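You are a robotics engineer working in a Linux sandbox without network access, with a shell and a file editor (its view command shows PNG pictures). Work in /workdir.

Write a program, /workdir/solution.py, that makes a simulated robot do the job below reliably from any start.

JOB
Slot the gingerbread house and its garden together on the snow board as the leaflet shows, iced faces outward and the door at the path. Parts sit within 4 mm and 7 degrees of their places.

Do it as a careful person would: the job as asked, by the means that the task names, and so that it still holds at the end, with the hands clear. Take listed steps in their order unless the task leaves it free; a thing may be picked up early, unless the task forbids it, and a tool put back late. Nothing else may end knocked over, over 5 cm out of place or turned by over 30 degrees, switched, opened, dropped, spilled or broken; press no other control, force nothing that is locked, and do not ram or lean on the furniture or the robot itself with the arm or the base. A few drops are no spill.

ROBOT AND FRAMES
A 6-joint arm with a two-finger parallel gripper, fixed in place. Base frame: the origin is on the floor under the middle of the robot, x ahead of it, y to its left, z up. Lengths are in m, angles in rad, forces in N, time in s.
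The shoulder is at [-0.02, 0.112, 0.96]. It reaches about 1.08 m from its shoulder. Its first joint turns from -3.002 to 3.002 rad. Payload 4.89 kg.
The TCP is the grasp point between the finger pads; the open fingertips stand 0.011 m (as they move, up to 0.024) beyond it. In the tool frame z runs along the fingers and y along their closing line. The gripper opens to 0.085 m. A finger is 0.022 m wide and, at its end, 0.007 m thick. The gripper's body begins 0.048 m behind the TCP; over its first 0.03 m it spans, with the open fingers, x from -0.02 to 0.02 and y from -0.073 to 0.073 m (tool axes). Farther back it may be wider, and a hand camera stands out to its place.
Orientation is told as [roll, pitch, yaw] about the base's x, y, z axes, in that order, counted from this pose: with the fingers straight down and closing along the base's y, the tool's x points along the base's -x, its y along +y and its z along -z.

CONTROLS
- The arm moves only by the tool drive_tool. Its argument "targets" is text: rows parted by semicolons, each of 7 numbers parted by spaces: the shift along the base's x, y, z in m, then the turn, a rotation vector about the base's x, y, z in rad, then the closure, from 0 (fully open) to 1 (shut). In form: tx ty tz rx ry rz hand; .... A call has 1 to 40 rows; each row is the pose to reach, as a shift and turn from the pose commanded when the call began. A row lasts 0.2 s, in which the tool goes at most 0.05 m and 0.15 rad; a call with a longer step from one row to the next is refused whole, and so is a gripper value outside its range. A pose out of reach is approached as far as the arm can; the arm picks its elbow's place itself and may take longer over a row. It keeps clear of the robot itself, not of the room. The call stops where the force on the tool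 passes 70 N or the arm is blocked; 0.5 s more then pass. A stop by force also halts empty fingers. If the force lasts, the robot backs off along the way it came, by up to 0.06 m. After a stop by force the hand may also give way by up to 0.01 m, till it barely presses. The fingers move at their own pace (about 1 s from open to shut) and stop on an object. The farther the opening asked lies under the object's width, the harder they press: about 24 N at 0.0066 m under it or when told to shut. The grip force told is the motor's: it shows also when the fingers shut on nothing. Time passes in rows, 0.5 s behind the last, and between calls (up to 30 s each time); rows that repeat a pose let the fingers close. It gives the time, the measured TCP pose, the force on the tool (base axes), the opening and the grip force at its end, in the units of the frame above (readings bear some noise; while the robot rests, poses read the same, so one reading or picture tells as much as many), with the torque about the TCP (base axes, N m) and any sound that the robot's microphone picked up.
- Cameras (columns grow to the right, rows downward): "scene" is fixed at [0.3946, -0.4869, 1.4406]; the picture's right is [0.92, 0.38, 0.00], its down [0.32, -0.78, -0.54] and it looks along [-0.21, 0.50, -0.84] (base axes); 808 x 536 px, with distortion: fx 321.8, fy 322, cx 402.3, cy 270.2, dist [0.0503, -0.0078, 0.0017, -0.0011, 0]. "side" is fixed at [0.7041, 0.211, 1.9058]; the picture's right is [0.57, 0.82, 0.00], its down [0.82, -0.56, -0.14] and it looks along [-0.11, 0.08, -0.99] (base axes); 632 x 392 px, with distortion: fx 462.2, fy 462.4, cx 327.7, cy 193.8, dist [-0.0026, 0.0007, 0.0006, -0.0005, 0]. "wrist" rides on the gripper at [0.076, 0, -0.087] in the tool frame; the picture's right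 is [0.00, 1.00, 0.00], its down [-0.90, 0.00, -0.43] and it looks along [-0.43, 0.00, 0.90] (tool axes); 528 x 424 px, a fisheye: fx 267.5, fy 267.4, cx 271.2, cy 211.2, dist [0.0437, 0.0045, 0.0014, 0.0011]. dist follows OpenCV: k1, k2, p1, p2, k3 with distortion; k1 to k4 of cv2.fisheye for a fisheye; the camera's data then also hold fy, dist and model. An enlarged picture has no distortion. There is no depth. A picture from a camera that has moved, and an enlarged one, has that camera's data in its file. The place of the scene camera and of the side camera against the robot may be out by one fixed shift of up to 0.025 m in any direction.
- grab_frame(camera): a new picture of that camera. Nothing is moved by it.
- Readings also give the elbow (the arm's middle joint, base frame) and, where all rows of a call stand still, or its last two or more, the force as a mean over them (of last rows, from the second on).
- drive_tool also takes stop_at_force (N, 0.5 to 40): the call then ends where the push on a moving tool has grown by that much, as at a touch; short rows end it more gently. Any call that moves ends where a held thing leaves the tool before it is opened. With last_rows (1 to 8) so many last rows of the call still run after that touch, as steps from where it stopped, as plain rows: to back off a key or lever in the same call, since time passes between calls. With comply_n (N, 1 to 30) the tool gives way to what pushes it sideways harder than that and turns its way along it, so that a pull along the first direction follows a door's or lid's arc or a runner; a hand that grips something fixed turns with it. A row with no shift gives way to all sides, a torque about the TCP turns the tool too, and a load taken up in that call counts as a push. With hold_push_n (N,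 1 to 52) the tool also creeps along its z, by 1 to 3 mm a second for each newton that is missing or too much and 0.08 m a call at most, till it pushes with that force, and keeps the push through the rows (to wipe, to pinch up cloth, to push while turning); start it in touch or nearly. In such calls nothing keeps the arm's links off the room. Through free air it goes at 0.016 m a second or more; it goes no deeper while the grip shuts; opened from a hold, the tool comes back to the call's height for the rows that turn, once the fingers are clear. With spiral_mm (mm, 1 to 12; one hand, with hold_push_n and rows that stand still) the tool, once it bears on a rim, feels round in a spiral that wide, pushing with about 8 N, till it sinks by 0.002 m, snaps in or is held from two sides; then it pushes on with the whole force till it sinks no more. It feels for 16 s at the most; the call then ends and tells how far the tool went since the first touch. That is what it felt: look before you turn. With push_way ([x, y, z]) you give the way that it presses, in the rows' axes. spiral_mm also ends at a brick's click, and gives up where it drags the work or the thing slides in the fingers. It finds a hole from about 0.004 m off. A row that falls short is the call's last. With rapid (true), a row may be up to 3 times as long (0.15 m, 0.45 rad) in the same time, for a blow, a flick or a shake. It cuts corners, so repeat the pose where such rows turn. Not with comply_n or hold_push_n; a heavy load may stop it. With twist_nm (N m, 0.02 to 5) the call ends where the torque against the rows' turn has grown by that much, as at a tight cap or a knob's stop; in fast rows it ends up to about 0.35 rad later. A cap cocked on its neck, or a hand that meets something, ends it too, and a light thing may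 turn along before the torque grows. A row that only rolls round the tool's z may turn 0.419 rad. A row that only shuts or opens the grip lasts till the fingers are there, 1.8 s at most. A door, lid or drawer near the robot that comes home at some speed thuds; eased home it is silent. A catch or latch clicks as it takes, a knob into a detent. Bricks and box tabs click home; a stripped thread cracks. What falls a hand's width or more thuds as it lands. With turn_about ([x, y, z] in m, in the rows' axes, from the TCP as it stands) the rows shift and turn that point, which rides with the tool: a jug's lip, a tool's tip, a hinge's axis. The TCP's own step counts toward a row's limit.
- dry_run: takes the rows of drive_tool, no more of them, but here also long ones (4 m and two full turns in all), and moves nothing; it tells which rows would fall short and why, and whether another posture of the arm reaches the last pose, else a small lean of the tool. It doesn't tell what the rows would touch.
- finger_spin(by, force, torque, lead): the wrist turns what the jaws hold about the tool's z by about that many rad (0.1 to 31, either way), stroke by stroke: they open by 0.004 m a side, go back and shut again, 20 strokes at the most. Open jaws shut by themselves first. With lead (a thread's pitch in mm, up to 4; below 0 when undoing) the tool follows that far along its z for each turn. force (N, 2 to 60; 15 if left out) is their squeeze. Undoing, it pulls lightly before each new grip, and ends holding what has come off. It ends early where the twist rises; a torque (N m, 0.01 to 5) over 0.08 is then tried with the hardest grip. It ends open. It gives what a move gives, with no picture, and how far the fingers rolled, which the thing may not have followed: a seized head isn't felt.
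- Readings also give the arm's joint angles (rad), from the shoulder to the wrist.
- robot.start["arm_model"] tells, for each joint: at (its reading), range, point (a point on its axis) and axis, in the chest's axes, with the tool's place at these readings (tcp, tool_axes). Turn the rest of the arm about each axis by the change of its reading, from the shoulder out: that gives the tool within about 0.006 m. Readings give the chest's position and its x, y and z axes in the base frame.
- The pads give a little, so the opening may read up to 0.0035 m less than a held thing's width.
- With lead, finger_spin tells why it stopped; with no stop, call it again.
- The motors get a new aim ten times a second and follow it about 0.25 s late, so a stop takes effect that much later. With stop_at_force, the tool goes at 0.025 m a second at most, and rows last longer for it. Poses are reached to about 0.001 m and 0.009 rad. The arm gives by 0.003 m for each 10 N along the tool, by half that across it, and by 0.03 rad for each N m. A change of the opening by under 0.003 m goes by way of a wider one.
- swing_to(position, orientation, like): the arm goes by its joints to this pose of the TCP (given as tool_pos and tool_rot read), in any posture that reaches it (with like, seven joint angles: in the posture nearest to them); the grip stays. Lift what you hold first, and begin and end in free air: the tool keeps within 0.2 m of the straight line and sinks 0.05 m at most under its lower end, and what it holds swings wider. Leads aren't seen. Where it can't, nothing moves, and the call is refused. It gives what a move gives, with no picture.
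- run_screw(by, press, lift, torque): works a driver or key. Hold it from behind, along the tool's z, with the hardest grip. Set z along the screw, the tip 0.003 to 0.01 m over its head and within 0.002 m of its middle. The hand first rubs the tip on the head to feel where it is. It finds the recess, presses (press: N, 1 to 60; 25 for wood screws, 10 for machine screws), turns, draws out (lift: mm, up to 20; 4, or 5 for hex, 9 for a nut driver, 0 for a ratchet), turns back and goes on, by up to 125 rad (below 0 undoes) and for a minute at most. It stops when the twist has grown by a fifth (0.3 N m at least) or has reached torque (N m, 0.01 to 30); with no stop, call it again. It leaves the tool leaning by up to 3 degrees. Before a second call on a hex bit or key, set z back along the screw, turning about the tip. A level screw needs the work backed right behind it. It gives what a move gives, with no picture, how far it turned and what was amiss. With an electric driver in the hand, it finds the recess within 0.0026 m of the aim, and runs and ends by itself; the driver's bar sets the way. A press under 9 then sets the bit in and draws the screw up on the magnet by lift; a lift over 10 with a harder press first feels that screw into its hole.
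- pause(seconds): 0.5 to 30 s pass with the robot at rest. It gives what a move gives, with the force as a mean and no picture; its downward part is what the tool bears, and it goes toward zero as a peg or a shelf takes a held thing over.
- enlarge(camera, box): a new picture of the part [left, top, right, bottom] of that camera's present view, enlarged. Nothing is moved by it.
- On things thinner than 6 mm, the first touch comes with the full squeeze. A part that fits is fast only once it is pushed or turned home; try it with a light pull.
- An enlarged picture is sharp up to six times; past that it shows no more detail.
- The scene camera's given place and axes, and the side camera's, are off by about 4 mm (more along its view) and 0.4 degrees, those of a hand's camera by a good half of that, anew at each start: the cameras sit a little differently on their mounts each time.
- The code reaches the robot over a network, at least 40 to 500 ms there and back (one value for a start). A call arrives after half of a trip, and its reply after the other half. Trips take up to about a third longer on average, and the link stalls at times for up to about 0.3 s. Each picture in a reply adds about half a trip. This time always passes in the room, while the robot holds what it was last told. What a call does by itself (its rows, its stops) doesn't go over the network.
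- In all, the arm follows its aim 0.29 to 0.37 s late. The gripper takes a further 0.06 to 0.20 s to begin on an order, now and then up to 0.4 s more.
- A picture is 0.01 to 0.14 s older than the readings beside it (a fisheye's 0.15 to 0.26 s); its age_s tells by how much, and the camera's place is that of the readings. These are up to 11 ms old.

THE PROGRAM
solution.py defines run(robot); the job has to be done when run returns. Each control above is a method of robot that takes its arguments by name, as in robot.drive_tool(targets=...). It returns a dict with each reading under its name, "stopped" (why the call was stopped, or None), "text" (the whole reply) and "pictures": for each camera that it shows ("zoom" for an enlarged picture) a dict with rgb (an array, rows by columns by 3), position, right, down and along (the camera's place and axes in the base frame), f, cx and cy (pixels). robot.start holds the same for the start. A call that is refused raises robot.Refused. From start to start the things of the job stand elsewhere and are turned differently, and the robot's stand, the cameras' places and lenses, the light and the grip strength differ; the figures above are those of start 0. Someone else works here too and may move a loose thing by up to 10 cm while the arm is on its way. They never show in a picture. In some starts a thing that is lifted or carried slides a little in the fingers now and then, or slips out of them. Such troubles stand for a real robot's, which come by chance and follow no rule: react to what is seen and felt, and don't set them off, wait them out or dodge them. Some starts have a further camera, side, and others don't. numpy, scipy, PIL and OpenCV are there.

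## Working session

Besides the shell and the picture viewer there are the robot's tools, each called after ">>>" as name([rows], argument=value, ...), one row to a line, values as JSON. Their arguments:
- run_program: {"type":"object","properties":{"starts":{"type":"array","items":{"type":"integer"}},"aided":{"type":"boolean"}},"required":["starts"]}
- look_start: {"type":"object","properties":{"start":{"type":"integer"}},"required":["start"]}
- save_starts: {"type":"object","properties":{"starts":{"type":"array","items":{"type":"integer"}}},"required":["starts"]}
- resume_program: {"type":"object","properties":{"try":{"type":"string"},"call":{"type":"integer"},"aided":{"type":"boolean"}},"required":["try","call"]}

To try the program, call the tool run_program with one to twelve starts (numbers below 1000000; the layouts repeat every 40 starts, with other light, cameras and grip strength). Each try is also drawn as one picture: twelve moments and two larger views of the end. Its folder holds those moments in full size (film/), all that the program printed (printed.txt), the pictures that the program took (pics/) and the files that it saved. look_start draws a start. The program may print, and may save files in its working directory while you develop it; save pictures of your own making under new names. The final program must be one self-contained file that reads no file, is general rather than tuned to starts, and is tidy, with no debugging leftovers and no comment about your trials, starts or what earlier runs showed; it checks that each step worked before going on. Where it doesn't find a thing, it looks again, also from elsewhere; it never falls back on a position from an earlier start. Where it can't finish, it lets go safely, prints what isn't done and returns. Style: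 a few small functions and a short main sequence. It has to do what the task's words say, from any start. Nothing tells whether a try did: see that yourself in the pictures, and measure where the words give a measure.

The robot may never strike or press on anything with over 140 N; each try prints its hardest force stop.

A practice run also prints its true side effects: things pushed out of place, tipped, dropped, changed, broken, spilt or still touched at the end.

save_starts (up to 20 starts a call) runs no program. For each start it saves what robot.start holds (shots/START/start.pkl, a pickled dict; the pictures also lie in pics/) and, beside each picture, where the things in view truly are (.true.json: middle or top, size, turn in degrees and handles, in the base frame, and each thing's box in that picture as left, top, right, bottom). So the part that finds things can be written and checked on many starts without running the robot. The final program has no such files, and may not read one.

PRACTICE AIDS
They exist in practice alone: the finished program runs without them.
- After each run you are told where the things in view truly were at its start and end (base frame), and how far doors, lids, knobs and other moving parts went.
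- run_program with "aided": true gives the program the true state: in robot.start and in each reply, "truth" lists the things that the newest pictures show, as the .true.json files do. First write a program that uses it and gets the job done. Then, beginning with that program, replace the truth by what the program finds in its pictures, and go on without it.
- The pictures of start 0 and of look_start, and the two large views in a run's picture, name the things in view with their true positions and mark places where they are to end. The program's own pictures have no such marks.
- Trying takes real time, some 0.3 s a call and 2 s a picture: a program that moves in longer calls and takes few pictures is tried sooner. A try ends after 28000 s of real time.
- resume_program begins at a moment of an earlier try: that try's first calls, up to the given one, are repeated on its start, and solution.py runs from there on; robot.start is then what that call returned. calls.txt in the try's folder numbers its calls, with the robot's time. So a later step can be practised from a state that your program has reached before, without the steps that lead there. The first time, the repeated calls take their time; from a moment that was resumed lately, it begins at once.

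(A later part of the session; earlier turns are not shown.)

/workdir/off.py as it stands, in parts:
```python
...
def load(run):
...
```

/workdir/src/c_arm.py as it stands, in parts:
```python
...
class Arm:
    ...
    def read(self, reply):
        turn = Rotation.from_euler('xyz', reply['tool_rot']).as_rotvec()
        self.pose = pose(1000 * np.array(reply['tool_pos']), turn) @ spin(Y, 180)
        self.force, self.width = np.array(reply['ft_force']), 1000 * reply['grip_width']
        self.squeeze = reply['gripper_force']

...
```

```bash
cd /workdir && cat dev.py off.py ed.py v1.py t16.py t18.py t19.py
```

```text
# ================================================================ development only
import pickle as _pickle, time as _time, traceback as _tb
_LOG = []
_STATE = {'time': 0, 'truth': None, 'snaps': []}
_OUT = open('trace.txt', 'w')
def _say(*a):
    print('[%d t%.0f]' % (len(_LOG) - 1, _STATE['time']), *a, file=_OUT, flush=True)
    if a[0] in ('lost', 'detour') or 'held thing' in str(a): print('[%d]' % (len(_LOG) - 1), *a)
class _Logged:
    def __init__(self, robot):
        self._r, self.start, self.Refused = robot, robot.start, robot.Refused
        _LOG.append(('start', {}, robot.start))
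    def __getattr__(self, name):
        def call(**kw):
            reply = getattr(self._r, name)(**kw)
            _LOG.append((name, kw, reply))
            _STATE['time'] = reply.get('time_s', _STATE['time'])
            if reply.get('truth'): _STATE['truth'] = reply['truth']
            noise = [l for l in reply['text'].split('\n') if 'sound' in l or 'crash' in l or 'thud' in l]
            if reply.get('stopped') or noise:
                _say(name, 'STOPPED', str(reply.get('stopped'))[11:60], noise, reply.get('ft_force'))
            return reply
        return call
def _desc(t):
    return '%s %s yaw %.1f' % (t.kind, t.middle().round(1), heading(t.pose[:3, 2 if t.kind in ('lollipop', 'stick') else 0]))
def _rel(a, b):
    d = inv(a) @ b
    return '%s %s' % (spot(d).round(2), np.degrees(turn_of(d)).round(2))
def _truth(t):
    T = _STATE['truth']
    if not T: return ''
    T = T['things'] if isinstance(T, dict) else T
    c = t.middle() if t.kind != 'lollipop' else apply(t.pose, (0, 0, -18.5))
    if t.kind == 'roof': c = apply(t.pose, (0, 0, 12))
    T = [x for x in T if t.kind.split()[-1] in x['name']]
    if not T: return ''
    x = min(T, key=lambda x: norm(1000 * np.array(x['centre']) - c))
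    return 'belief-true %s tilt %s' % ((c - 1000 * np.array(x['centre'])).round(1), x['tilt'])
def _snap(job, label):
    _STATE['snaps'].append(dict(label=label, call=len(_LOG) - 1, things=[(t.kind, t.pose.copy(), job.things.index(t.base) if t.base in job.things else None) for t in job.things],
        wrist=job.wrist.mount.copy(), scene=job.scene.mount.copy(), balance=(job.wrist.balance, job.scene.balance), table=job.planner.table,
        top=None if job.top is None else job.top.start, hold=job.hold, held=job.things.index(job.held) if job.held else None))
def _trace(cls, name, after):
    if not hasattr(cls, name): return
    inner = getattr(cls, name)
    def outer(self, *a, **k):
        before = dict(hold=getattr(self, 'hold', None), pose=a[0].pose.copy() if a and isinstance(a[0], Thing) else None, cpu=_time.process_time(), force=self.arm.force)
        result = inner(self, *a, **k)
        text = after(self, a, result, before)
        if text: _say(name, text)
        if name in _SNAP: _snap(self, name)
        return result
    setattr(cls, name, outer)
_SNAP = ('survey', 'check_place', 'check_hold', 'do', 'look_for', 'inspect')
_lean = lambda tool: np.degrees(np.arccos(np.clip(-tool[2, 2], -1, 1)))
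_plan = lambda j, a, r, b: '%s: ' % _desc(a[0]) + ('NONE' if r is None else 'lean %.0f>%.0f' % (_lean(a[0].pose @ r[0].tool), _lean(r[1].pose @ r[0].tool))) + ' cpu %.1f' % (_time.process_time() - b['cpu'])
_trace(Job, 'survey', lambda j, a, r, b: 'scene %s mount %s cpu %.0f\n    ' % (j.scene_works, spot(j.scene.mount).round(1), _time.process_time() - b['cpu']) + '\n    '.join(_desc(t) for t in j.things if t.base is None))
_trace(Job, 'direct', lambda j, a, r, b: r is not None and _plan(j, a, r, b))
_trace(Job, 'detour', _plan)
_trace(Job, 'check_place', lambda j, a, r, b: '%s moved %s %s' % (r, _rel(b['pose'], a[0].pose), _truth(a[0])))
_trace(Job, 'close_on', lambda j, a, r, b: '%s width %.1f squeeze %.1f force %s' % (r, j.arm.width, j.arm.squeeze, j.arm.force))
_trace(Job, 'check_hold', lambda j, a, r, b: 'met %.2f moved %s w %.1f sq %.1f %s' % (r, _rel(b['hold'], j.hold), j.arm.width, j.arm.squeeze, _truth(j.held)))
_trace(Job, 'lower', lambda j, a, r, b: '%s at %s dF %s' % (r, _rel(a[0], j.arm.pose @ j.hold), j.arm.force - b['force']))
_trace(Job, 'sits', lambda j, a, r, b: '%s %s %s' % (r, _rel(a[1], a[0].pose), _truth(a[0])))
_trace(Job, 'inspect', lambda j, a, r, b: '%s' % r)
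_trace(Job, 'showing_pose', lambda j, a, r, b: 'from hover %s cpu %.1f' % (np.round(apart(r, pose(a[0].lift) @ a[0].pose @ inv(j.hold))), _time.process_time() - b['cpu']))
_trace(Job, 'lost', lambda j, a, r, b: a[0].kind)
_trace(Job, 'do', lambda j, a, r, b: 'DONE %s cpu %.0f' % (STEPS[a[0]][0], _time.process_time() - b['cpu']))
_follow = follow
def follow(group, views, *a, **k):
    met = _follow(group, views, *a, **k)
    if met < 0.6: _say('follow', group[0].kind, 'met %.2f' % met, len(views))
    return met
def _dump():
    out = []
    for name, kw, reply in _LOG:
        reply = dict(reply)
        reply['pictures'] = {k: {a: b for a, b in dict(p).items() if a != 'rgb'} for k, p in (reply.get('pictures') or {}).items()}
        out.append((name, kw, reply))
    _pickle.dump(out, open('log.pkl', 'wb'))
    _pickle.dump(_STATE['snaps'], open('snaps.pkl', 'wb'))
_run = run
def run(robot):
    np.set_printoptions(suppress=True, precision=2, linewidth=170)
    try:
        _run(_Logged(robot))
    except Exception:
        print(_tb.format_exc())
    finally:
        _dump()
"""offline helpers: exec this"""
import pickle,glob,time,sys,json,os
exec(''.join(open(f).read() for f in sorted(glob.glob('/workdir/src/*.py'))))
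np.set_printoptions(suppress=True,precision=2,linewidth=170)
def load(run):
    L=pickle.load(open(f'/workdir/runs/{run}/log.pkl','rb'))
    files=sorted(f for f in glob.glob(f'/workdir/runs/{run}/pics/*.png') if not os.path.basename(f).startswith('000'))
    k=0
    for i,(name,kw,r) in enumerate(L):
        for cam,p in r['pictures'].items():
            f=f'/workdir/runs/{run}/pics/000_{cam}.png' if i==0 else files[k]
            k+=i>0
            p['rgb']=cv2.imread(f)[:,:,::-1].copy(); p['file']=f
    return L
class Fake:
    class Refused(Exception): pass
    def __init__(s,L): s.start=L[0][2]
def views_of(L):
    arm=Arm(Fake(L)); eye=Eye(arm,'wrist'); V=[]
    for name,kw,r in L[1:]:
        if 'tool_pos' in r: arm.read(r)
        for p in r['pictures'].values(): V.append(View(eye,p))
    return arm,eye,V
def draw(view,group,things=(),scale=1.5,reach=1.5,mask=True):
    im=np.clip(view.picture['rgb'][:,:,::-1]*(1-.35*(view.free<.5)*mask)[...,None]+np.array([60,0,0])*((view.free<.5)*mask)[...,None],0,255).astype(np.uint8)
    im=cv2.resize(im,None,fx=scale,fy=scale,interpolation=cv2.INTER_CUBIC)
    if 1:
        for c in view.outline(group,things):
            e=view.edges(*c,reach); uv=view.project(e.points)
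            miss=abs(np.sum((uv-e.pixels)*e.normals,1))/np.maximum(e.scale,2)
            for p,f,m in zip(uv,e.found,miss):
                cv2.circle(im,tuple(np.int32(((p+.5)*scale-.5)*16)),20,(0,255,0) if f and m<.4 else (0,255,255) if f else (255,0,255),-1,cv2.LINE_AA,4)
    return im
def sheet(ims,n,out='/workdir/tmp_m.png'):
    H=max(i.shape[0] for i in ims);W=max(i.shape[1] for i in ims)
    cs=[np.pad(i,((0,H-i.shape[0]),(0,W-i.shape[1]),(0,0))) for i in ims]
    while len(cs)%n: cs.append(cs[0]*0)
    cv2.imwrite(out,np.vstack([np.hstack(cs[i:i+n]) for i in range(0,len(cs),n)]))
def desc(t): return '%s %s yaw %.1f'%(t.kind,t.middle().round(1),heading(t.pose[:3,2 if t.kind in('lollipop','stick') else 0]))
def snaps(run): return pickle.load(open(f'/workdir/runs/{run}/snaps.pkl','rb'))
def restore(run,snap,L=None):
    """a Job as it was at a snapshot, and the views taken just before it"""
    L=L or load(run); job=Job(Fake(L))
    th=job.things; th+=[Thing(k,p) for k,p,b in snap['things']]
    for t,(k,p,b) in zip(th,snap['things']): t.base=None if b is None else th[b]
    job.board=th[0]; job.wrist.mount,job.scene.mount=snap['wrist'],snap['scene']; job.wrist.balance,job.scene.balance=snap['balance']
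    job.planner.table=snap['table']; job.top=Prism('t',snap['top'],(0,2000)); job.hold=snap['hold']; job.held=None if snap['held'] is None else th[snap['held']]
    V=[]
    for name,kw,r in L[1:snap['call']+1]:
        if 'tool_pos' in r: job.arm.read(r)
    job.arm.aim=job.arm.pose; job.arm.opening=job.arm.width
    i=snap['call']
    while L[i][0] in('enlarge','grab_frame'):
        V.insert(0,View(job.wrist if L[i][1]['camera']=='wrist' else job.scene,list(L[i][2]['pictures'].values())[0])); i-=1
    return job,V
def sub(f,a,b):
    f='/workdir/src/'+f+'.py'
    s=open(f).read(); assert s.count(a)==1,(f,a,s.count(a)); open(f,'w').write(s.replace(a,b))
def redo(f,name,text):
    """replaces the function or method of that name"""
    import re
    f='/workdir/src/'+f+'.py'; s=open(f).read()
    m=re.findall(r'^( *)def %s\('%name,s,re.M); assert len(m)==1,(name,m)
    start=re.search(r'^ *def %s\('%name,s,re.M).start()
    end=re.search(r'\n\n+ {0,%d}\S|\n*\Z'%len(m[0]),s[start:]).start()+start
    open(f,'w').write(s[:start]+text.strip('\n')+s[end:])
# draws the beliefs over the pictures of the snapshots at the given calls: v1.py run call call ...
exec(open('off.py').read())
run=sys.argv[1]; L=load(run); ims=[]
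for c in map(int,sys.argv[2:]):
    sn=[s for s in snaps(run) if s['call']==c][-1]; job,V=restore(run,sn,L)
    for v in V:
        near=[t for t in job.things if t.kind not in('leaflet',) and norm(t.middle()-spot(job.arm.pose))<170]
        ims.append(draw(v,near,job.things,scale=620/v.rgb.shape[1]))
sheet(ims,min(len(ims),2 if len(ims)==4 else 3))
exec(open('off.py').read())
L=pickle.load(open('runs/%s/log.pkl'%sys.argv[1],'rb'))
for i,(n,kw,r) in enumerate(L):
    if n=='drive_tool' and int(sys.argv[2])<=i<=int(sys.argv[3]):
        print(i,len(kw['targets'].split(';')),np.round(1000*np.array(r['tool_pos']),1),np.round(r['tool_rot'],2), 'w %.1f sq %.1f'%(1000*r['grip_width'],r['gripper_force']),r['ft_force'], kw['targets'].split(';')[-1], [l for l in r['text'].split('\n') if 'crash' in l or 'sound' in l], (r['stopped'] or '')[:80])
exec(open('off.py').read())
run=sys.argv[1]; c=int(sys.argv[2]); L=load(run)
sn=[s for s in snaps(run) if s['call']<c][-1]; job,V=restore(run,sn,L)
for n,kw,r in L[1:c]:
    if 'tool_pos' in r: job.arm.read(r)
a=job.arm.pose

for row in L[c][1]['targets'].split(';'):
    v=np.array(row.split(),float); t=pose(spot(a)+1000*v[:3])@pose(turn=v[3:6])@pose(turn=turn_of(a))
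    p=job.arm.posture(t)
    gaps=[(round(th.gap(job.arm.beads(t),99)),th.kind) for th in job.things if th is not job.held]
    print(spot(t).round(0),t[:3,2].round(2),'roll %.0f'%p.roll,'open %.0f'%(85-85*v[6]),sorted(gaps)[:2])
exec(open('off.py').read())
for run in sys.argv[2:]:
    L=pickle.load(open(f'runs/{run}/log.pkl','rb')); out=[]
    for s in snaps(run):
        if s['label']=='check_hold' and s['things'][s['held']][0]==sys.argv[1]:
            r=[r for n,k,r in L[:s['call']] if 'grip_width' in r][-1]
            c=apply(s['hold'],(0,0,15.5) if sys.argv[1]=='roof' else (0,0,0))
            out.append('%d:(%.1f %.1f %.1f)w%.1f'%(s['call'],*c,1000*r['grip_width']))
    print(run,' '.join(out))
```

```bash
cd /workdir && for s in 5 13; do echo == $s; tail -22 runs/018_start$s/trace.txt | cut -c1-210; done; echo; grep -n "stick" -A14 runs/018_start11/trace.txt | sed -n '18,60p' | cut -c1-200
```

```text
== 5
[251 t454] check_hold met 0.82 moved [0.29 0.68 0.1 ] [ 0.73 -0.11  0.45] w 37.7 sq 5.7 belief-true [-0.8 -0.3  0.3] tilt 0
[251 t454] sits True [-0.28  0.67  0.77] [0.67 0.14 0.21] belief-true [-0.8 -0.3  0.3] tilt 0
[256 t462] sits True [-0.37 -0.14  0.16] [-0.17  0.07  0.01] belief-true [-0.7  0.9 -0.5] tilt 0
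[256 t462] inspect True
[256 t462] do DONE pointed fir cpu 5
[256 t462] direct lollipop [725.1 368.9 749.6] yaw -148.7: lean 28>52 cpu 0.6
[260 t476] check_place True moved [0.71 0.43 0.13] [ 0.51 -0.16 -0.01] belief-true [-0.3 -0.3 -0.7] tilt 81
[265 t483] close_on True width 18.1 squeeze 8.6 force [-0.1  0.2 -0.4]
[266 t485] showing_pose from hover [70.  0.] cpu 0.2
[269 t492] check_hold met 0.76 moved [-0.13  0.17 -0.06] [0.39 2.42 0.65] w 18.1 sq 8.6 belief-true [0.9 0.1 0.4] tilt 2
[272 t496] check_hold met 0.78 moved [ 0.1   0.08 -0.05] [-0.02  0.56  0.37] w 18.1 sq 8.4 belief-true [0.3 0.5 0.6] tilt 1
[278 t505] lower True at [0.18 0.36 8.24] [ 0.11 -0.1  -0.16] dF [-0.6 -0.5  0.2]
[279 t507] lower True at [0.14 0.23 0.76] [-0.16  0.01 -0.2 ] dF [ 0.3  0.5 -0.1]
[281 t507] check_hold met 0.74 moved [-0.06  0.07  0.08] [-0.45  0.24  0.13] w 18.1 sq 8.0 belief-true [ 0.3 -0.7  1.1] tilt 3
[281 t507] sits True [2.36 1.35 0.85] [-1.66  2.03 -0.  ] belief-true [ 0.3 -0.7  1.1] tilt 3
[286 t516] sits True [ 2.21  1.41 -0.08] [-2.    3.12  0.  ] belief-true [ 0.1 -0.2  0.1] tilt 3
[286 t516] inspect True
[286 t516] do DONE lollipop cpu 6
[286 t516] direct lollipop [ 616.7 -290.8  747.7] yaw 165.6: lean 15>61 cpu 1.1
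[290 t527] check_place True moved [ 0.61 -0.61  1.02] [-1.39  2.88  0.59] belief-true [-1.5 -0.  -2.1] tilt 81
[294 t533] close_on True width 18.1 squeeze 9.1 force [-1.   0.   3.9]
[295 t535] showing_pose from hover [88.  0.] cpu 0.2
== 13
[250 t501] inspect True
[250 t501] do DONE forked fir cpu 5
[250 t501] direct pointed fir [740.5  -1.8 785.2] yaw -87.5: lean 0>0 cpu 0.1
[253 t506] check_place True moved [-0.12  0.   -0.09] [ 0.07 -0.04  0.07] belief-true [-0.5 -0.6  0.2] tilt 0
[258 t515] close_on True width 37.8 squeeze 13.9 force [ 0.5 -0.5  0.7]
[259 t517] showing_pose from hover [0. 0.] cpu 0.3
[262 t523] check_hold met 0.77 moved [-0.18  0.65 -0.48] [-0.07  0.17 -0.19] w 37.8 sq 14.6 belief-true [0.4 0.3 0.6] tilt 0
[268 t536] lower True at [-0.14 29.43  0.29] [ 0.08 -0.2   0.21] dF [ 0.  -0.3 -1.3]
[269 t540] lower True at [-0.36  0.73  0.49] [ 0.08 -0.2   0.1 ] dF [ 0.  -0.1 -0.3]
[271 t540] check_hold met 0.75 moved [0.09 0.1  0.11] [-0.09 -0.03  0.08] w 37.8 sq 14.6 belief-true [-0.6  0.6  1. ] tilt 0
[271 t540] sits True [-0.38  0.95  1.07] [-0.04 -0.28  0.23] belief-true [-0.6  0.6  1. ] tilt 0
[276 t549] sits True [-0.49 -0.33  0.41] [ 0.25 -0.12  0.11] belief-true [-0.6  0.1 -0.3] tilt 0
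[276 t549] inspect True
[276 t549] do DONE pointed fir cpu 4
[276 t549] direct lollipop [561.3 493.4 748.9] yaw -147.2: lean 28>56 cpu 1.0
[279 t558] check_place True moved [0.63 0.09 0.3 ] [-0.06 -0.84  0.  ] belief-true [-0.7 -1.1 -1.3] tilt 81
[283 t566] close_on True width 18.1 squeeze 23.8 force [-0.3 -0.7 -0.4]
[284 t568] showing_pose from hover [123.  90.] cpu 0.3
[288 t576] check_hold met 0.78 moved [-0.76  0.25 -0.24] [-1.61  1.07  0.22] w 18.1 sq 23.1 belief-true [ 0.7 -0.6  1. ] tilt 2
[291 t584] check_hold met 0.68 moved [ 6.65 -0.07 -0.56] [ 4.08 17.68 14.51] w 18.1 sq 23.4 belief-true [-0.7 -2.   1.2] tilt 1
[295 t601] drive_tool STOPPED row 6: the force on the tool changed by as much a [] [-2.2, -1.6, 2.8]
[296 t602] showing_pose from hover [0. 0.] cpu 0.1

90-[199 t383] check_place True moved [-0.22 -0.49 -0.47] [-0.    0.06 -0.  ] belief-true [0.3 0.  0.1] tilt 90
91-[202 t388] close_on True width 12.3 squeeze 15.1 force [-0.4  0.2  0.1]
92-[203 t390] showing_pose from hover [70. 45.] cpu 0.3
93-[206 t394] check_hold met 0.83 moved [0.03 0.39 0.17] [ 0.12 -0.01  0.  ] w 12.3 sq 15.3 belief-true [-0.   0.2  0.6] tilt 90
94:[209 t398] follow stick met 0.41 2
95-[209 t398] check_hold met 0.41 moved [  0.16 -12.48  -9.29] [ 9.47 -0.03  0.02] w 12.3 sq 15.2 belief-true [  9.6  -0.5 -11.9] tilt 90
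96-[215 t407] lower True at [ 0.89 -0.11 -0.56] [-0.03 -0.05  0.03] dF [ 1.9  0.  -0.5]
97-[217 t407] check_hold met 0.63 moved [-0.01  0.03  0.  ] [-0.    0.01 -0.  ] w 12.3 sq 14.8 belief-true [  6.5  -0.5 -13.8] tilt 80
98-[217 t407] sits True [ 1.04 -0.11 -0.26] [ 0.08 -0.01  0.15] belief-true [  6.5  -0.5 -13.8] tilt 80
99-[222 t416] sits True [-1.32 -0.05 -0.  ] [ 0.05 -0.07 -0.01] belief-true [ 7.3 -0.2  0.3] tilt 90
100-[222 t416] inspect True
101:[222 t416] do DONE stick cpu 4
102-[222 t416] direct forked fir [591.6 430.2 783.1] yaw -88.4: lean 0>0 cpu 0.1
103-[225 t421] check_place True moved [-0.14  0.   -0.35] [-0.08 -0.05  0.04] belief-true [ 1.  -0.6  0.1] tilt 0
104-[231 t429] close_on True width 37.6 squeeze 6.6 force [-0.1 -0.4 -0.1]
105-[232 t431] showing_pose from hover [0. 0.] cpu 0.7
106-[235 t437] check_hold met 0.87 moved [ 0.01 -0.04  0.3 ] [-0.08  0.18 -0.06] w 37.6 sq 6.6 belief-true [ 0.6  0.3 -0.5] tilt 0
107-[241 t447] lower True at [0.52 8.05 0.8 ] [-0.11  0.28  0.11] dF [ 0.2 -0.2  0.2]
108-[242 t450] lower True at [0.52 0.75 0.4 ] [-0.11  0.28  0.11] dF [ 0.2 -0.2  0.1]
109-[244 t450] check_hold met 0.72 moved [0.   0.21 0.11] [-0.02  0.02 -0.03] w 37.6 sq 6.7 belief-true [0.7 0.  0.1] tilt 1
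110-[244 t450] sits True [0.87 1.1  0.53] [-0.07  0.26  0.15] belief-true [0.7 0.  0.1] tilt 1
111-[249 t458] sits True [0.45 0.33 0.33] [-1.44  0.   -0.02] belief-true [0.8 0.3 0.3] tilt 0
112-[249 t458] inspect True
113-[249 t458] do DONE forked fir cpu 5
114-[249 t458] direct pointed fir [676.9 -77.8 784.7] yaw -89.5: lean 0>0 cpu 0.1
115-[252 t463] check_place True moved [-0.11  0.   -0.34] [0.07 0.03 0.06] belief-true [ 0.2 -0.7 -0.3] tilt 0
```

```bash
cd /workdir && for s in 6 8 9 10 11 12; do echo == $s; grep -E "DONE|detour|inspect False" runs/018_start$s/trace.txt | awk '{printf "%s%s %s %s| ", $1,$2,$4,$5}'; echo; grep -B1 "inspect" runs/018_start$s/trace.txt | grep sits | cut -c1-150 | tail -8; done; ls runs/018_start12
```

```text
== 6
[57t114] DONE wall| [93t178] DONE wall| [123t232] DONE window| [152t289] DONE door| [178t346] DONE roof| [205t400] DONE roof| [230t439] DONE stick| [252t477] DONE forked| [284t531] DONE pointed| [308t573] DONE lollipop| [349t650] DONE lollipop| [374t693] DONE fence| [400t738] DONE fence| 
[205 t400] sits True [ 0.71 -0.63 -1.27] [ 0.68 -0.19 -0.06] belief-true [-0.7  1.7 -0.1] tilt 45
[230 t439] sits True [ 0.24 -0.06  0.  ] [-0.06  0.02  0.  ] belief-true [-0.6  0.   0.7] tilt 90
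[252 t477] sits True [-0.65  0.09  0.43] [-1.32 -0.   -0.03] belief-true [0.6 0.6 0.5] tilt 0
[284 t531] sits True [-0.77 -0.45  0.58] [ 0.25  0.07 -0.02] belief-true [ 0.1 -0.3 -0.5] tilt 0
[308 t573] sits True [ 3.18  1.31 -0.14] [-1.86  4.51 -0.  ] belief-true [ 0.2 -0.6  0.4] tilt 4
[349 t650] sits True [-1.42 -3.02 -0.15] [ 4.29 -2.02 -0.  ] belief-true [0.3 0.1 0.4] tilt 4
[374 t693] sits True [-0.29  0.35 -0.63] [-0.36  0.1  -0.12] belief-true [0.8 0.1 0.8] tilt 0
[400 t738] sits True [ 0.28  0.15 -0.33] [-0.19  0.08 -0.08] belief-true [ 0.7 -0.4  0.6] tilt 0
== 8
[52t112] DONE wall| [78t163] DONE wall| [106t222] DONE window| [138t283] DONE door| [138t283] roof [702.7| [188t400] DONE roof| [217t462] DONE roof| [247t512] DONE stick| [276t562] DONE forked| [307t618] DONE pointed| [341t690] DONE lollipop| [367t745] DONE lollipop| [399t801] DONE fence| [448t887] DONE fence| 
[217 t462] sits True [ 0.41 -0.37 -1.55] [ 0.85 -0.14 -0.2 ] belief-true [-0.7  1.1 -0.2] tilt 45
[247 t512] sits True [ 0.44 -0.07 -0.  ] [0.01 0.07 0.  ] belief-true [-0.5  0.6  0.6] tilt 90
[276 t562] sits True [ 0.74 -0.08  0.49] [-1.22  0.04  0.01] belief-true [0.  0.9 0.3] tilt 0
[307 t618] sits True [0.78 0.01 0.07] [-0.39  0.07 -0.03] belief-true [-0.3  1.5 -0.1] tilt 0
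[341 t690] sits True [2.59 1.9  0.44] [-2.66  3.62 -0.  ] belief-true [0.5 0.3 0.9] tilt 4
[367 t745] sits True [ 3.34 -0.94  0.33] [ 1.31  4.68 -0.  ] belief-true [0.3 0.6 0.8] tilt 4
[399 t801] sits True [-0.25 -0.05 -0.02] [ 0.14  0.09 -0.12] belief-true [-0.3  0.5  0.3] tilt 0
[448 t887] sits True [ 0.16 -0.07 -0.15] [0.01 0.08 0.13] belief-true [0.4 0.3 0.3] tilt 0
== 9
[56t110] DONE wall| [84t158] DONE wall| [108t206] DONE window| [131t256] DONE door| [156t307] DONE roof| [180t357] DONE roof| [205t395] DONE stick| [232t436] DONE forked| [257t480] DONE pointed| [284t526] DONE lollipop| [313t577] DONE lollipop| [339t618] DONE fence| [363t658] DONE fence| 
[180 t357] sits True [ 1.09 -0.98 -0.74] [ 0.57 -0.14 -0.08] belief-true [-0.1  1.3  0.1] tilt 45
[205 t395] sits True [-0.18 -0.05  0.  ] [-0.05 -0.02 -0.  ] belief-true [-0.3  1.   0.8] tilt 90
[232 t436] sits True [-0.75  0.19  1.83] [-2.58 -0.06 -0.05] belief-true [-0.   0.3  0.7] tilt 0
[257 t480] sits True [-0.42 -1.73 -1.24] [-1.51  0.43 -0.17] belief-true [-0.9  2.5 -1.7] tilt 0
[284 t526] sits True [-0.78 -1.46 -0.05] [ 2.06 -1.1  -0.  ] belief-true [-0.8  0.8 -0.4] tilt 2
[313 t577] sits True [-2.53  2.62 -0.19] [-3.72 -3.59  0.  ] belief-true [-0.1  0.6  0.5] tilt 6
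[339 t618] sits True [-1.16 -0.04 -0.02] [ 0.05 -0.17  0.14] belief-true [-0.4  0.5  0.5] tilt 0
[363 t658] sits True [-0.97  0.18 -0.22] [-0.14 -0.09  0.09] belief-true [0.1 0.1 0.8] tilt 0
== 10
[60t108] DONE wall| [88t154] DONE wall| [116t206] DONE window| [146t260] DONE door| [178t321] DONE roof| [206t375] DONE roof| [237t418] DONE stick| [262t457] DONE forked| [288t499] DONE pointed| [346t602] DONE lollipop| [382t667] DONE lollipop| [407t708] DONE fence| [431t746] DONE fence| 
[206 t375] sits True [-0.18  0.62 -1.48] [ 0.52 -0.12  0.05] belief-true [ 0.2  1.4 -0.1] tilt 45
[237 t418] sits True [-0.34 -0.06  0.  ] [-0.05  0.06 -0.  ] belief-true [1.3 0.6 0.3] tilt 90
[262 t457] sits True [-0.61  0.3   0.3 ] [-1.39  0.03 -0.03] belief-true [ 0.9 -0.   0.4] tilt 0
[288 t499] sits True [-1.14 -0.26  0.36] [ 0.15 -0.01 -0.02] belief-true [ 0.4 -0.3 -0.7] tilt 0
[346 t602] sits True [-0.5   0.36 -0.01] [-0.51 -0.71  0.  ] belief-true [0.8 1.  0.1] tilt 0
[382 t667] sits True [ 3.19 -0.86  0.47] [ 1.2   4.46 -0.  ] belief-true [0.5 0.4 0.6] tilt 5
[407 t708] sits True [-0.66  0.22 -0.18] [-0.04 -0.04  0.13] belief-true [0.6 0.2 0.3] tilt 0
[431 t746] sits True [ 0.53  0.23 -0.36] [ 0.01  0.   -0.15] belief-true [ 0.4 -0.1  0.3] tilt 0
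== 11
[56t112] DONE wall| [84t159] DONE wall| [113t211] DONE window| [140t266] DONE door| [171t326] DONE roof| [196t377] DONE roof| [222t416] DONE stick| [249t458] DONE forked| [272t498] DONE pointed| [305t556] DONE lollipop| [378t672] DONE lollipop| [419t729] DONE fence| [446t772] DONE fence| 
[196 t377] sits True [-0.29  0.35 -2.31] [ 0.56 -0.23  0.04] belief-true [ 0.2  1.5 -0.6] tilt 45
[222 t416] sits True [-1.32 -0.05 -0.  ] [ 0.05 -0.07 -0.01] belief-true [ 7.3 -0.2  0.3] tilt 90
[249 t458] sits True [0.45 0.33 0.33] [-1.44  0.   -0.02] belief-true [0.8 0.3 0.3] tilt 0
[272 t498] sits True [-0.4   0.41 -0.4 ] [-0.24 -0.06  0.01] belief-true [ 0.6  0.  -0.1] tilt 0
[305 t556] sits True [-0.76 -1.97 -0.07] [ 2.79 -1.08  0.  ] belief-true [-0.1  0.3 -0. ] tilt 3
[378 t672] sits True [ 2.92 -1.82 -0.13] [ 2.58  4.14 -0.  ] belief-true [ 0.8 -0.7 -0.1] tilt 6
[419 t729] sits True [-0.82  0.29 -0.26] [-0.13 -0.24  0.11] belief-true [ 0.2 -0.7  0.3] tilt 0
[446 t772] sits True [-0.16  0.31 -0.4 ] [-0.29  0.12 -0.07] belief-true [ 0.4 -0.2  0.3] tilt 0
== 12
[58t105] DONE wall| [85t149] DONE wall| [111t197] DONE window| [140t249] DONE door| [140t249] roof [677.6| [189t340] DONE roof| [216t389] DONE roof| [242t426] DONE stick| [266t462] DONE forked| [292t504] DONE pointed| [320t555] False | [370t639] False | [396t677] DONE lollipop| [577t992] DONE lollipop| [604t1032] DONE fence| [632t1074] DONE fence| 
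[266 t462] sits True [-0.17  0.33  0.31] [-1.36 -0.04 -0.07] belief-true [0.6 0.7 0.1] tilt 0
[292 t504] sits True [-0.02  0.49 -0.67] [ 0.13 -0.08  0.02] belief-true [ 0.1  0.7 -0.3] tilt 0
[320 t555] sits False [-4.   -4.35  0.96] [ 0.37  0.09 15.  ] belief-true [ 1.1 -1.9  0.7] tilt 7
[370 t639] sits False [-3.93  1.14  1.18] [ 1.28  0.09 15.  ] belief-true [-0.2 -2.   0.9] tilt 6
[396 t677] sits True [-2.4  -0.75 -0.1 ] [ 1.06 -3.4   0.  ] belief-true [-0.5 -0.1 -0.3] tilt 4
[577 t992] sits True [ 3.5  -1.23 -0.15] [1.74 4.96 0.  ] belief-true [ 1.4 -0.5 -0.3] tilt 4
[604 t1032] sits True [-1.48  0.22 -0.07] [ 0.05 -0.27  0.22] belief-true [ 0.6  0.2 -0.1] tilt 0
[632 t1074] sits True [-0.78  0.17 -0.19] [-0.17  0.3  -0.  ] belief-true [ 0.8  0.6 -0.1] tilt 0
calls.txt
film
film.png
log.pkl
pics
printed.txt
snaps.pkl
solution.py
trace.txt
```

```bash
cd /workdir && awk '/DONE pointed/{f=1} f' runs/018_start12/trace.txt | cut -c1-150 | awk '/DONE fence/{exit} {print}' | grep -v showing_pose
```

```text
[292 t504] do DONE pointed fir cpu 4
[292 t504] direct lollipop [578.7 276.8 749.4] yaw 108.6: lean 28>52 cpu 1.0
[295 t510] check_place True moved [ 0.74  0.02 -0.2 ] [-0.14 -1.79 -0.01] belief-true [ 0.5  0.6 -1.1] tilt 81
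[298 t516] close_on True width 18.2 squeeze 21.7 force [ 0.1  0.3 -0.1]
[302 t522] check_hold met 0.72 moved [ 0.06  0.13 -0.24] [0.41 1.8  0.67] w 18.2 sq 21.5 belief-true [0.2 0.7 0.3] tilt 2
[305 t526] follow lollipop met 0.58 2
[305 t526] check_hold met 0.58 moved [-0.16  0.03  0.  ] [-0.05  0.    0.17] w 18.2 sq 21.7 belief-true [0.  0.4 0.8] tilt 1
[307 t532] lower True at [-0.02  0.72  8.16] [-0.04  0.15  0.14] dF [ 1.5 -1.3 -1.2]
[308 t534] lower True at [0.35 1.46 1.19] [0.14 0.01 0.06] dF [-1.9  0.1  3.6]
[310 t534] follow lollipop met 0.57 2
[310 t534] check_hold met 0.57 moved [-0.09  0.04  0.01] [0.   0.   0.19] w 18.2 sq 21.8 belief-true [0.4 0.5 0.9] tilt 2
[310 t534] sits True [-0.8  -1.11  1.13] [ 1.86 -0.96  0.28] belief-true [0.4 0.5 0.9] tilt 2
[315 t543] sits False [-3.48 -3.99 -0.37] [ 5.67 -4.94  0.  ] belief-true [-0.3  0.7 -0.5] tilt 7
[318 t550] sits False [-4.04 -4.4   1.01] [ 0.42  0.03 15.  ] belief-true [ 1.1 -2.   0.7] tilt 7
[320 t555] sits False [-4.   -4.35  0.96] [ 0.37  0.09 15.  ] belief-true [ 1.1 -1.9  0.7] tilt 7
[320 t555] inspect False
[320 t555] direct lollipop [661.2 344.1 791.2] yaw 6.2: lean 0>0 cpu 0.9
[323 t560] check_place True moved [ 0.26 -0.48 -0.2 ] [ 0.   -0.   -0.03] belief-true [ 1.6 -1.7  0.5] tilt 7
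[326 t565] close_on True width 17.9 squeeze 22.9 force [-0.3  0.2 -0.3]
[330 t572] check_hold met 0.84 moved [0.15 0.34 0.31] [ 2.85 -6.04 -0.13] w 17.9 sq 22.7 belief-true [-0.3  0.4  0.4] tilt 7
[333 t579] check_hold met 0.85 moved [ 0.01  0.04 -0.02] [ 0.02 -0.09 -0.01] w 17.9 sq 23.0 belief-true [1.  0.5 0.6] tilt 1
[339 t588] lower True at [-0.62  0.06  8.32] [ 0.05 -0.11  0.04] dF [-0.3  0.4  0.6]
[340 t590] lower True at [0.62 0.09 1.09] [-0.12  0.01 -0.02] dF [0.2 0.  2.6]
[342 t590] check_hold met 0.80 moved [-0.07 -5.37 -6.5 ] [-5.57  3.02  0.95] w 17.9 sq 23.5 belief-true [ 8.6 -0.5 -5.7] tilt 4
[342 t590] sits False [-1.42 -7.4  -5.52] [-4.25  1.65  0.97] belief-true [ 8.6 -0.5 -5.7] tilt 4
[346 t597] check_hold met 0.67 moved [0.02 1.92 2.83] [ 8.14 -3.09 -4.12] w 17.9 sq 22.8 belief-true [ 0.7  1.  -3.4] tilt 5
[349 t602] check_hold met 0.81 moved [-0.04 -0.02  0.05] [-0.07  0.21 -0.09] w 17.9 sq 22.9 belief-true [ 2.5 -0.2 -3.3] tilt 4
[355 t612] lower True at [-0.32 -0.9   8.8 ] [-0.29  0.14  0.15] dF [ 0.1  1.2 -0.5]
[356 t614] lower True at [0.3  0.35 1.63] [ 0.19 -0.26  0.14] dF [-1.1  3.   1.1]
[358 t614] check_hold met 0.81 moved [-0.02  0.03  0.  ] [ 0.01  0.08 -0.04] w 17.9 sq 22.4 belief-true [ 2.7  0.  -3.3] tilt 3
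[358 t614] sits True [-1.52 -1.84  1.96] [ 1.5  -1.6   0.13] belief-true [ 2.7  0.  -3.3] tilt 3
[363 t622] sits False [-3.76  0.45 -0.18] [-0.64 -5.33  0.  ] belief-true [ 1.2 -0.  -0.4] tilt 6
[366 t628] sits False [-3.93  0.99  1.16] [  7.15   1.2  -15.06] belief-true [-1.9 -2.   1. ] tilt 6
[370 t639] sits False [-3.93  1.14  1.18] [ 1.28  0.09 15.  ] belief-true [-0.2 -2.   0.9] tilt 6
[370 t639] inspect False
[370 t639] direct lollipop [657.3 344.1 791.4] yaw 11.5: lean 0>1 cpu 0.7
[373 t645] check_place True moved [-0.13  0.47 -0.09] [-0.   -0.   -0.02] belief-true [-0.6 -2.2  0.8] tilt 6
[376 t650] close_on True width 18.1 squeeze 22.6 force [ 0.  -0.1  0.3]
[380 t655] check_hold met 0.84 moved [ 0.5   0.3  -0.18] [-4.64 -3.74  0.11] w 18.1 sq 23.4 belief-true [ 0.6 -0.4 -0.3] tilt 6
[383 t659] check_hold met 0.87 moved [-0.04  0.04  0.01] [ 0.21  0.11 -0.  ] w 18.1 sq 23.3 belief-true [ 0.3 -0.1  0.7] tilt 1
[388 t667] lower True at [-0.4  -0.17  7.57] [-0.01  0.29  0.07] dF [-0.8 -1.3  0.8]
[389 t669] lower True at [-0.18  0.26  1.12] [-0.17 -0.06  0.14] dF [0.2 1.5 2.3]
[391 t669] check_hold met 0.83 moved [-0.1  -0.01  0.09] [0.15 0.11 0.  ] w 18.1 sq 23.1 belief-true [ 0.1 -0.7  0.6] tilt 4
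[391 t669] sits True [-2.55 -1.11  0.85] [ 0.92 -1.72  0.19] belief-true [ 0.1 -0.7  0.6] tilt 4
[396 t677] sits True [-2.4  -0.75 -0.1 ] [ 1.06 -3.4   0.  ] belief-true [-0.5 -0.1 -0.3] tilt 4
[396 t677] inspect True
[396 t677] do DONE lollipop cpu 27
[396 t677] direct lollipop [930.7 127.9 749.3] yaw -179.4: lean 28>54 cpu 0.6
[399 t684] check_place True moved [0.76 0.25 0.04] [ 1.52  0.64 -0.58] belief-true [-0.4  0.4 -1.2] tilt 81
[405 t692] close_on True width 18.1 squeeze 20.1 force [-0.3 -0.6  0.1]
[410 t704] check_hold met 0.82 moved [-0.59 -0.19  0.41] [-0.97  1.04 -0.03] w 18.1 sq 20.0 belief-true [ 0.9 -0.6  0.6] tilt 2
[413 t711] check_hold met 0.62 moved [ 0.04  0.18 -0.04] [ 1.09 -0.4   0.75] w 18.1 sq 19.8 belief-true [-0.  -1.1  0.8] tilt 2
[417 t717] drive_tool STOPPED row 6: the force on the tool changed by as much a [] [-0.2, -0.9, -0.8]
[417 t717] lower False at [-1.02 -0.22 12.04] [-0.07 -0.09 -0.16] dF [-0.1 -0.8 -0.4]
[421 t724] check_hold met 0.80 moved [-0.3  -0.02  0.09] [-1.02  0.38 -0.07] w 18.1 sq 20.1 belief-true [ 0.3 -0.5  0.8] tilt 2
[424 t731] check_hold met 0.69 moved [ 0.05  0.2  -0.2 ] [ 0.74 -0.15  0.52] w 18.1 sq 20.3 belief-true [0.7 0.1 0.3] tilt 2
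[430 t739] drive_tool STOPPED row 6: the force on the tool changed by as much a [] [-0.6, 0.5, 0.2]
[430 t739] lower False at [ 0.17 -0.38 12.4 ] [ 0.09 -0.03  0.26] dF [-0.4 -0.3 -0.2]
[434 t747] check_hold met 0.78 moved [-0.19 -0.03  0.07] [-0.93  0.2  -0.11] w 18.1 sq 19.9 belief-true [0.1 0.3 0.6] tilt 1
[437 t754] check_hold met 0.67 moved [ 0.05  0.2  -0.26] [ 0.9  -0.06  0.38] w 18.1 sq 20.4 belief-true [0.2 0.4 0.5] tilt 2
[443 t762] drive_tool STOPPED row 6: the force on the tool changed by as much a [] [0.0, -0.4, 1.2]
[443 t762] lower False at [-0.52 -0.29 12.15] [-0.18 -0.07 -0.05] dF [0.2 0.1 1.9]
[447 t769] check_hold met 0.76 moved [ 0.01 -0.01 -0.01] [-0.88  0.08 -0.09] w 18.1 sq 20.2 belief-true [0.5 0.2 0.9] tilt 1
[450 t776] check_hold met 0.71 moved [ 8.45 -0.53 -0.48] [1.56 6.79 4.42] w 18.1 sq 20.1 belief-true [-0.3 -5.9 -0. ] tilt 2
[456 t784] drive_tool STOPPED row 4: the force on the tool changed by as much a [] [0.0, 0.0, 0.6]
[456 t784] lower False at [-0.34  0.62 12.69] [ 0.18  0.13 -0.14] dF [ 1.4 -0.1 -0.3]
[460 t791] check_hold met 0.71 moved [-8.23  1.48 -0.96] [-1.83 -6.56 -3.65] w 18.1 sq 19.9 belief-true [-0.   0.1 -0. ] tilt 5
[463 t798] follow lollipop met 0.59 2
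[463 t798] check_hold met 0.59 moved [ 0.05  0.03 -0.04] [ 0.9  -0.08  0.06] w 18.1 sq 20.3 belief-true [ 0.1 -0.8  0.9] tilt 2
[469 t806] drive_tool STOPPED row 6: the force on the tool changed by as much a [] [0.6, 0.2, 0.2]
[469 t806] lower False at [-0.08  0.5  12.17] [ 0.23 -0.17  0.04] dF [ 0.1  0.5 -0.6]
[473 t814] check_hold met 0.84 moved [-0.14  0.03 -0.11] [-0.91  0.23 -0.16] w 18.1 sq 20.8 belief-true [ 0.5 -0.4  0.7] tilt 2
[476 t821] follow lollipop met 0.58 2
[476 t821] check_hold met 0.58 moved [ 0.05  0.12 -0.13] [ 0.9  -0.11  0.24] w 18.1 sq 20.6 belief-true [ 0.4 -0.7  0.4] tilt 2
[482 t829] drive_tool STOPPED row 6: the force on the tool changed by as much a [] [0.3, -0.5, 0.2]
[482 t829] lower False at [ 0.13  0.92 12.27] [-0.25  0.09 -0.12] dF [ 0.7  0.1 -0.2]
[486 t836] check_hold met 0.80 moved [-0.14 -0.08  0.06] [-0.59  0.07 -0.27] w 18.1 sq 20.3 belief-true [ 0.2 -0.4  0.9] tilt 2
[489 t843] check_hold met 0.66 moved [ 0.05  0.17 -0.25] [0.69 0.02 0.21] w 18.1 sq 20.5 belief-true [ 0.3 -0.5  0.6] tilt 2
[495 t851] drive_tool STOPPED row 5: the force on the tool changed by as much a [] [-0.2, 1.1, 1.0]
[495 t851] lower False at [-0.63 -0.13 12.18] [-0.06  0.18  0.11] dF [0.2 1.6 1.5]
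[499 t858] check_hold met 0.84 moved [-0.1   0.02 -0.08] [-0.82  0.05 -0.12] w 18.1 sq 20.0 belief-true [ 0.1 -0.5  0.7] tilt 1
[502 t865] check_hold met 0.64 moved [ 0.05  0.13 -0.15] [ 0.68 -0.07  0.22] w 18.1 sq 20.2 belief-true [ 0.3 -0.4  0.6] tilt 2
[504 t869] drive_tool STOPPED row 6: the force on the tool changed by as much a [] [-0.3, -0.6, 0.8]
[504 t869] lower False at [ 0.21  0.29 12.07] [ 0.27 -0.19  0.25] dF [ 0.6 -1.2  0.3]
[508 t876] check_hold met 0.80 moved [-0.09 -0.02  0.  ] [-0.47 -0.07 -0.12] w 18.1 sq 20.3 belief-true [ 0.7 -0.   1. ] tilt 2
[511 t883] check_hold met 0.63 moved [ 0.05  0.15 -0.22] [0.48 0.03 0.18] w 18.1 sq 20.7 belief-true [0.1 0.2 1.1] tilt 2
[517 t891] drive_tool STOPPED row 6: the force on the tool changed by as much a [] [-0.2, 0.4, 0.9]
[517 t891] lower False at [-0.75 -0.06 12.1 ] [-0.29  0.2  -0.15] dF [-0.1  1.   1.1]
[521 t898] check_hold met 0.84 moved [-0.13  0.04 -0.15] [-0.71  0.18 -0.12] w 18.1 sq 20.8 belief-true [0.3 0.1 0.7] tilt 1
[524 t905] check_hold met 0.68 moved [ 0.05  0.1  -0.08] [ 0.66 -0.11  0.19] w 18.1 sq 20.7 belief-true [-0.  -0.4  0.6] tilt 2
[530 t913] drive_tool STOPPED row 6: the force on the tool changed by as much a [] [-0.4, -0.8, 0.8]
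[530 t913] lower False at [-0.73 -0.31 12.29] [ 0.24 -0.01  0.2 ] dF [-0.4 -1.2  0.2]
[534 t920] check_hold met 0.81 moved [ 0.    0.01 -0.12] [-0.75  0.13 -0.12] w 18.1 sq 20.2 belief-true [0.3 0.3 0.7] tilt 2
[537 t927] check_hold met 0.66 moved [ 0.05  0.08 -0.07] [ 0.77 -0.08  0.1 ] w 18.1 sq 20.2 belief-true [0.3 0.5 0.8] tilt 2
[540 t933] lower True at [ 0.16 -1.07  8.37] [-0.38  0.04 -0.07] dF [-2.4  0.8  0.8]
[541 t935] lower True at [ 0.4  -1.18  0.92] [-0.38  0.03 -0.18] dF [-1.3 -1.2  1.9]
[543 t935] follow lollipop met 0.52 2
[543 t935] check_hold met 0.52 moved [ 0.03 -0.14  0.13] [-0.07  0.04 -0.28] w 18.1 sq 21.0 belief-true [ 1.  -0.8  0.8] tilt 6
[543 t935] sits False [ 3.72 -0.41  1.04] [-1.82  1.47 -0.41] belief-true [ 1.  -0.8  0.8] tilt 6
[547 t943] check_hold met 0.79 moved [-0.11  0.01 -0.24] [-1.74  1.74  0.04] w 18.1 sq 20.8 belief-true [0.6 0.6 0.4] tilt 4
[550 t949] follow lollipop met 0.55 2
[550 t949] check_hold met 0.55 moved [0.05 0.06 0.06] [ 0.8  -0.27  0.29] w 18.1 sq 20.1 belief-true [ 0.3 -0.3  0.2] tilt 2
[556 t958] drive_tool STOPPED row 7: the force on the tool changed by as much a [] [0.2, 0.2, 0.2]
[556 t958] lower False at [-0.46  0.79 12.15] [-0.31  0.2  -0.06] dF [-0.3  0.  -0.1]
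[560 t965] check_hold met 0.85 moved [-0.13 -0.01 -0.01] [-1.    0.16  0.01] w 18.1 sq 20.7 belief-true [ 0.2 -0.3  0.9] tilt 2
[563 t972] check_hold met 0.63 moved [ 0.06  0.17 -0.17] [ 0.67 -0.1   0.28] w 18.1 sq 20.5 belief-true [0.1 0.4 0.8] tilt 2
[569 t981] lower True at [ 0.5  -0.35  8.67] [ 0.02  0.03 -0.12] dF [-0.3 -1.9  0.1]
[570 t983] lower True at [ 0.22 -0.52  1.04] [ 0.22  0.12 -0.21] dF [-2.1  2.3  1.3]
[572 t983] follow lollipop met 0.00 2
[572 t983] check_hold met 0.00 moved [-0.  0. -0.] [0. 0. 0.] w 18.1 sq 20.8 belief-true [ 0.8 -0.8  0.9] tilt 4
[572 t983] sits True [ 2.66 -0.92  1.16] [-1.13  1.55 -0.17] belief-true [ 0.8 -0.8  0.9] tilt 4
[577 t992] sits True [ 3.5  -1.23 -0.15] [1.74 4.96 0.  ] belief-true [ 1.4 -0.5 -0.3] tilt 4
[577 t992] inspect True
[577 t992] do DONE lollipop cpu 34
[577 t992] direct fence [631.4 544.2 766.9] yaw -87.4: lean 0>0 cpu 0.1
[580 t997] check_place True moved [0.56 0.01 0.36] [-0.02  0.02  0.  ] belief-true [ 1.1 -0.4 -0.1] tilt 0
[583 t1002] close_on True width 7.2 squeeze 34.2 force [-0.2  0.6 -0.2]
[587 t1007] check_hold met 0.78 moved [-0.1   0.31 -0.04] [-0.02  0.   -0.02] w 6.8 sq 34.4 belief-true [ 0.2  0.1 -0.5] tilt 1
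[590 t1011] check_hold met 0.90 moved [ 0.28  0.03 -0.02] [ 0.01 -0.    0.29] w 6.8 sq 34.3 belief-true [ 0.9 -0.8  0.1] tilt 1
[596 t1020] lower True at [-0.41  8.53 -0.24] [-0.13 -0.25  0.3 ] dF [-0.4 -0.2  0.5]
[597 t1022] lower True at [-0.61  1.63 -0.29] [-0.3  -0.19  0.3 ] dF [-2.5  0.   0.8]
[599 t1022] check_hold met 0.87 moved [-0.07 -0.04 -0.04] [-0.01 -0.01  0.1 ] w 6.8 sq 34.3 belief-true [ 0.2 -0.5 -0.8] tilt 1
[599 t1022] sits True [-0.75  1.51 -0.57] [-0.33 -0.19  0.37] belief-true [ 0.2 -0.5 -0.8] tilt 1
[604 t1032] sits True [-1.48  0.22 -0.07] [ 0.05 -0.27  0.22] belief-true [ 0.6  0.2 -0.1] tilt 0
[604 t1032] inspect True
```

```bash
cd /workdir && cat > t20.py <<'E'
exec(open('off.py').read())
L=pickle.load(open('runs/%s/log.pkl'%sys.argv[1],'rb'))
for c in map(int,sys.argv[3:]):
    T=L[c][2].get('truth'); T=T['things'] if isinstance(T,dict) else T
    for x in T:
        if sys.argv[2] in x['name']: print(c,x)
E
python t20.py 018_start12 lolli 421 424 434 437 | cut -c1-400; python v1.py 018_start12 421 424
```

```text
421 {'name': 'red lollipop', 'centre': [0.659, 0.347, 0.772], 'size': [0.018, 0.018, 0.055], 'yaw': 167.0, 'tilt': 4, 'foot_top_z': [0.744, 0.801]}
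421 {'name': 'red lollipop', 'centre': [0.572, 0.3, 0.796], 'size': [0.018, 0.018, 0.055], 'yaw': 91.0, 'tilt': 2, 'foot_top_z': [0.768, 0.824]}
424 {'name': 'red lollipop', 'centre': [0.659, 0.347, 0.772], 'size': [0.018, 0.018, 0.055], 'yaw': 167.0, 'tilt': 4, 'foot_top_z': [0.744, 0.801]}
424 {'name': 'red lollipop', 'centre': [0.661, 0.296, 0.796], 'size': [0.018, 0.018, 0.055], 'yaw': 1.0, 'tilt': 2, 'foot_top_z': [0.768, 0.824]}
434 {'name': 'red lollipop', 'centre': [0.659, 0.347, 0.772], 'size': [0.018, 0.018, 0.055], 'yaw': 167.0, 'tilt': 4, 'foot_top_z': [0.744, 0.801]}
434 {'name': 'red lollipop', 'centre': [0.572, 0.3, 0.797], 'size': [0.018, 0.018, 0.055], 'yaw': 90.0, 'tilt': 1, 'foot_top_z': [0.769, 0.825]}
437 {'name': 'red lollipop', 'centre': [0.659, 0.347, 0.772], 'size': [0.018, 0.018, 0.055], 'yaw': 167.0, 'tilt': 4, 'foot_top_z': [0.744, 0.801]}
437 {'name': 'red lollipop', 'centre': [0.662, 0.297, 0.795], 'size': [0.018, 0.018, 0.055], 'yaw': 0.0, 'tilt': 2, 'foot_top_z': [0.767, 0.823]}
```

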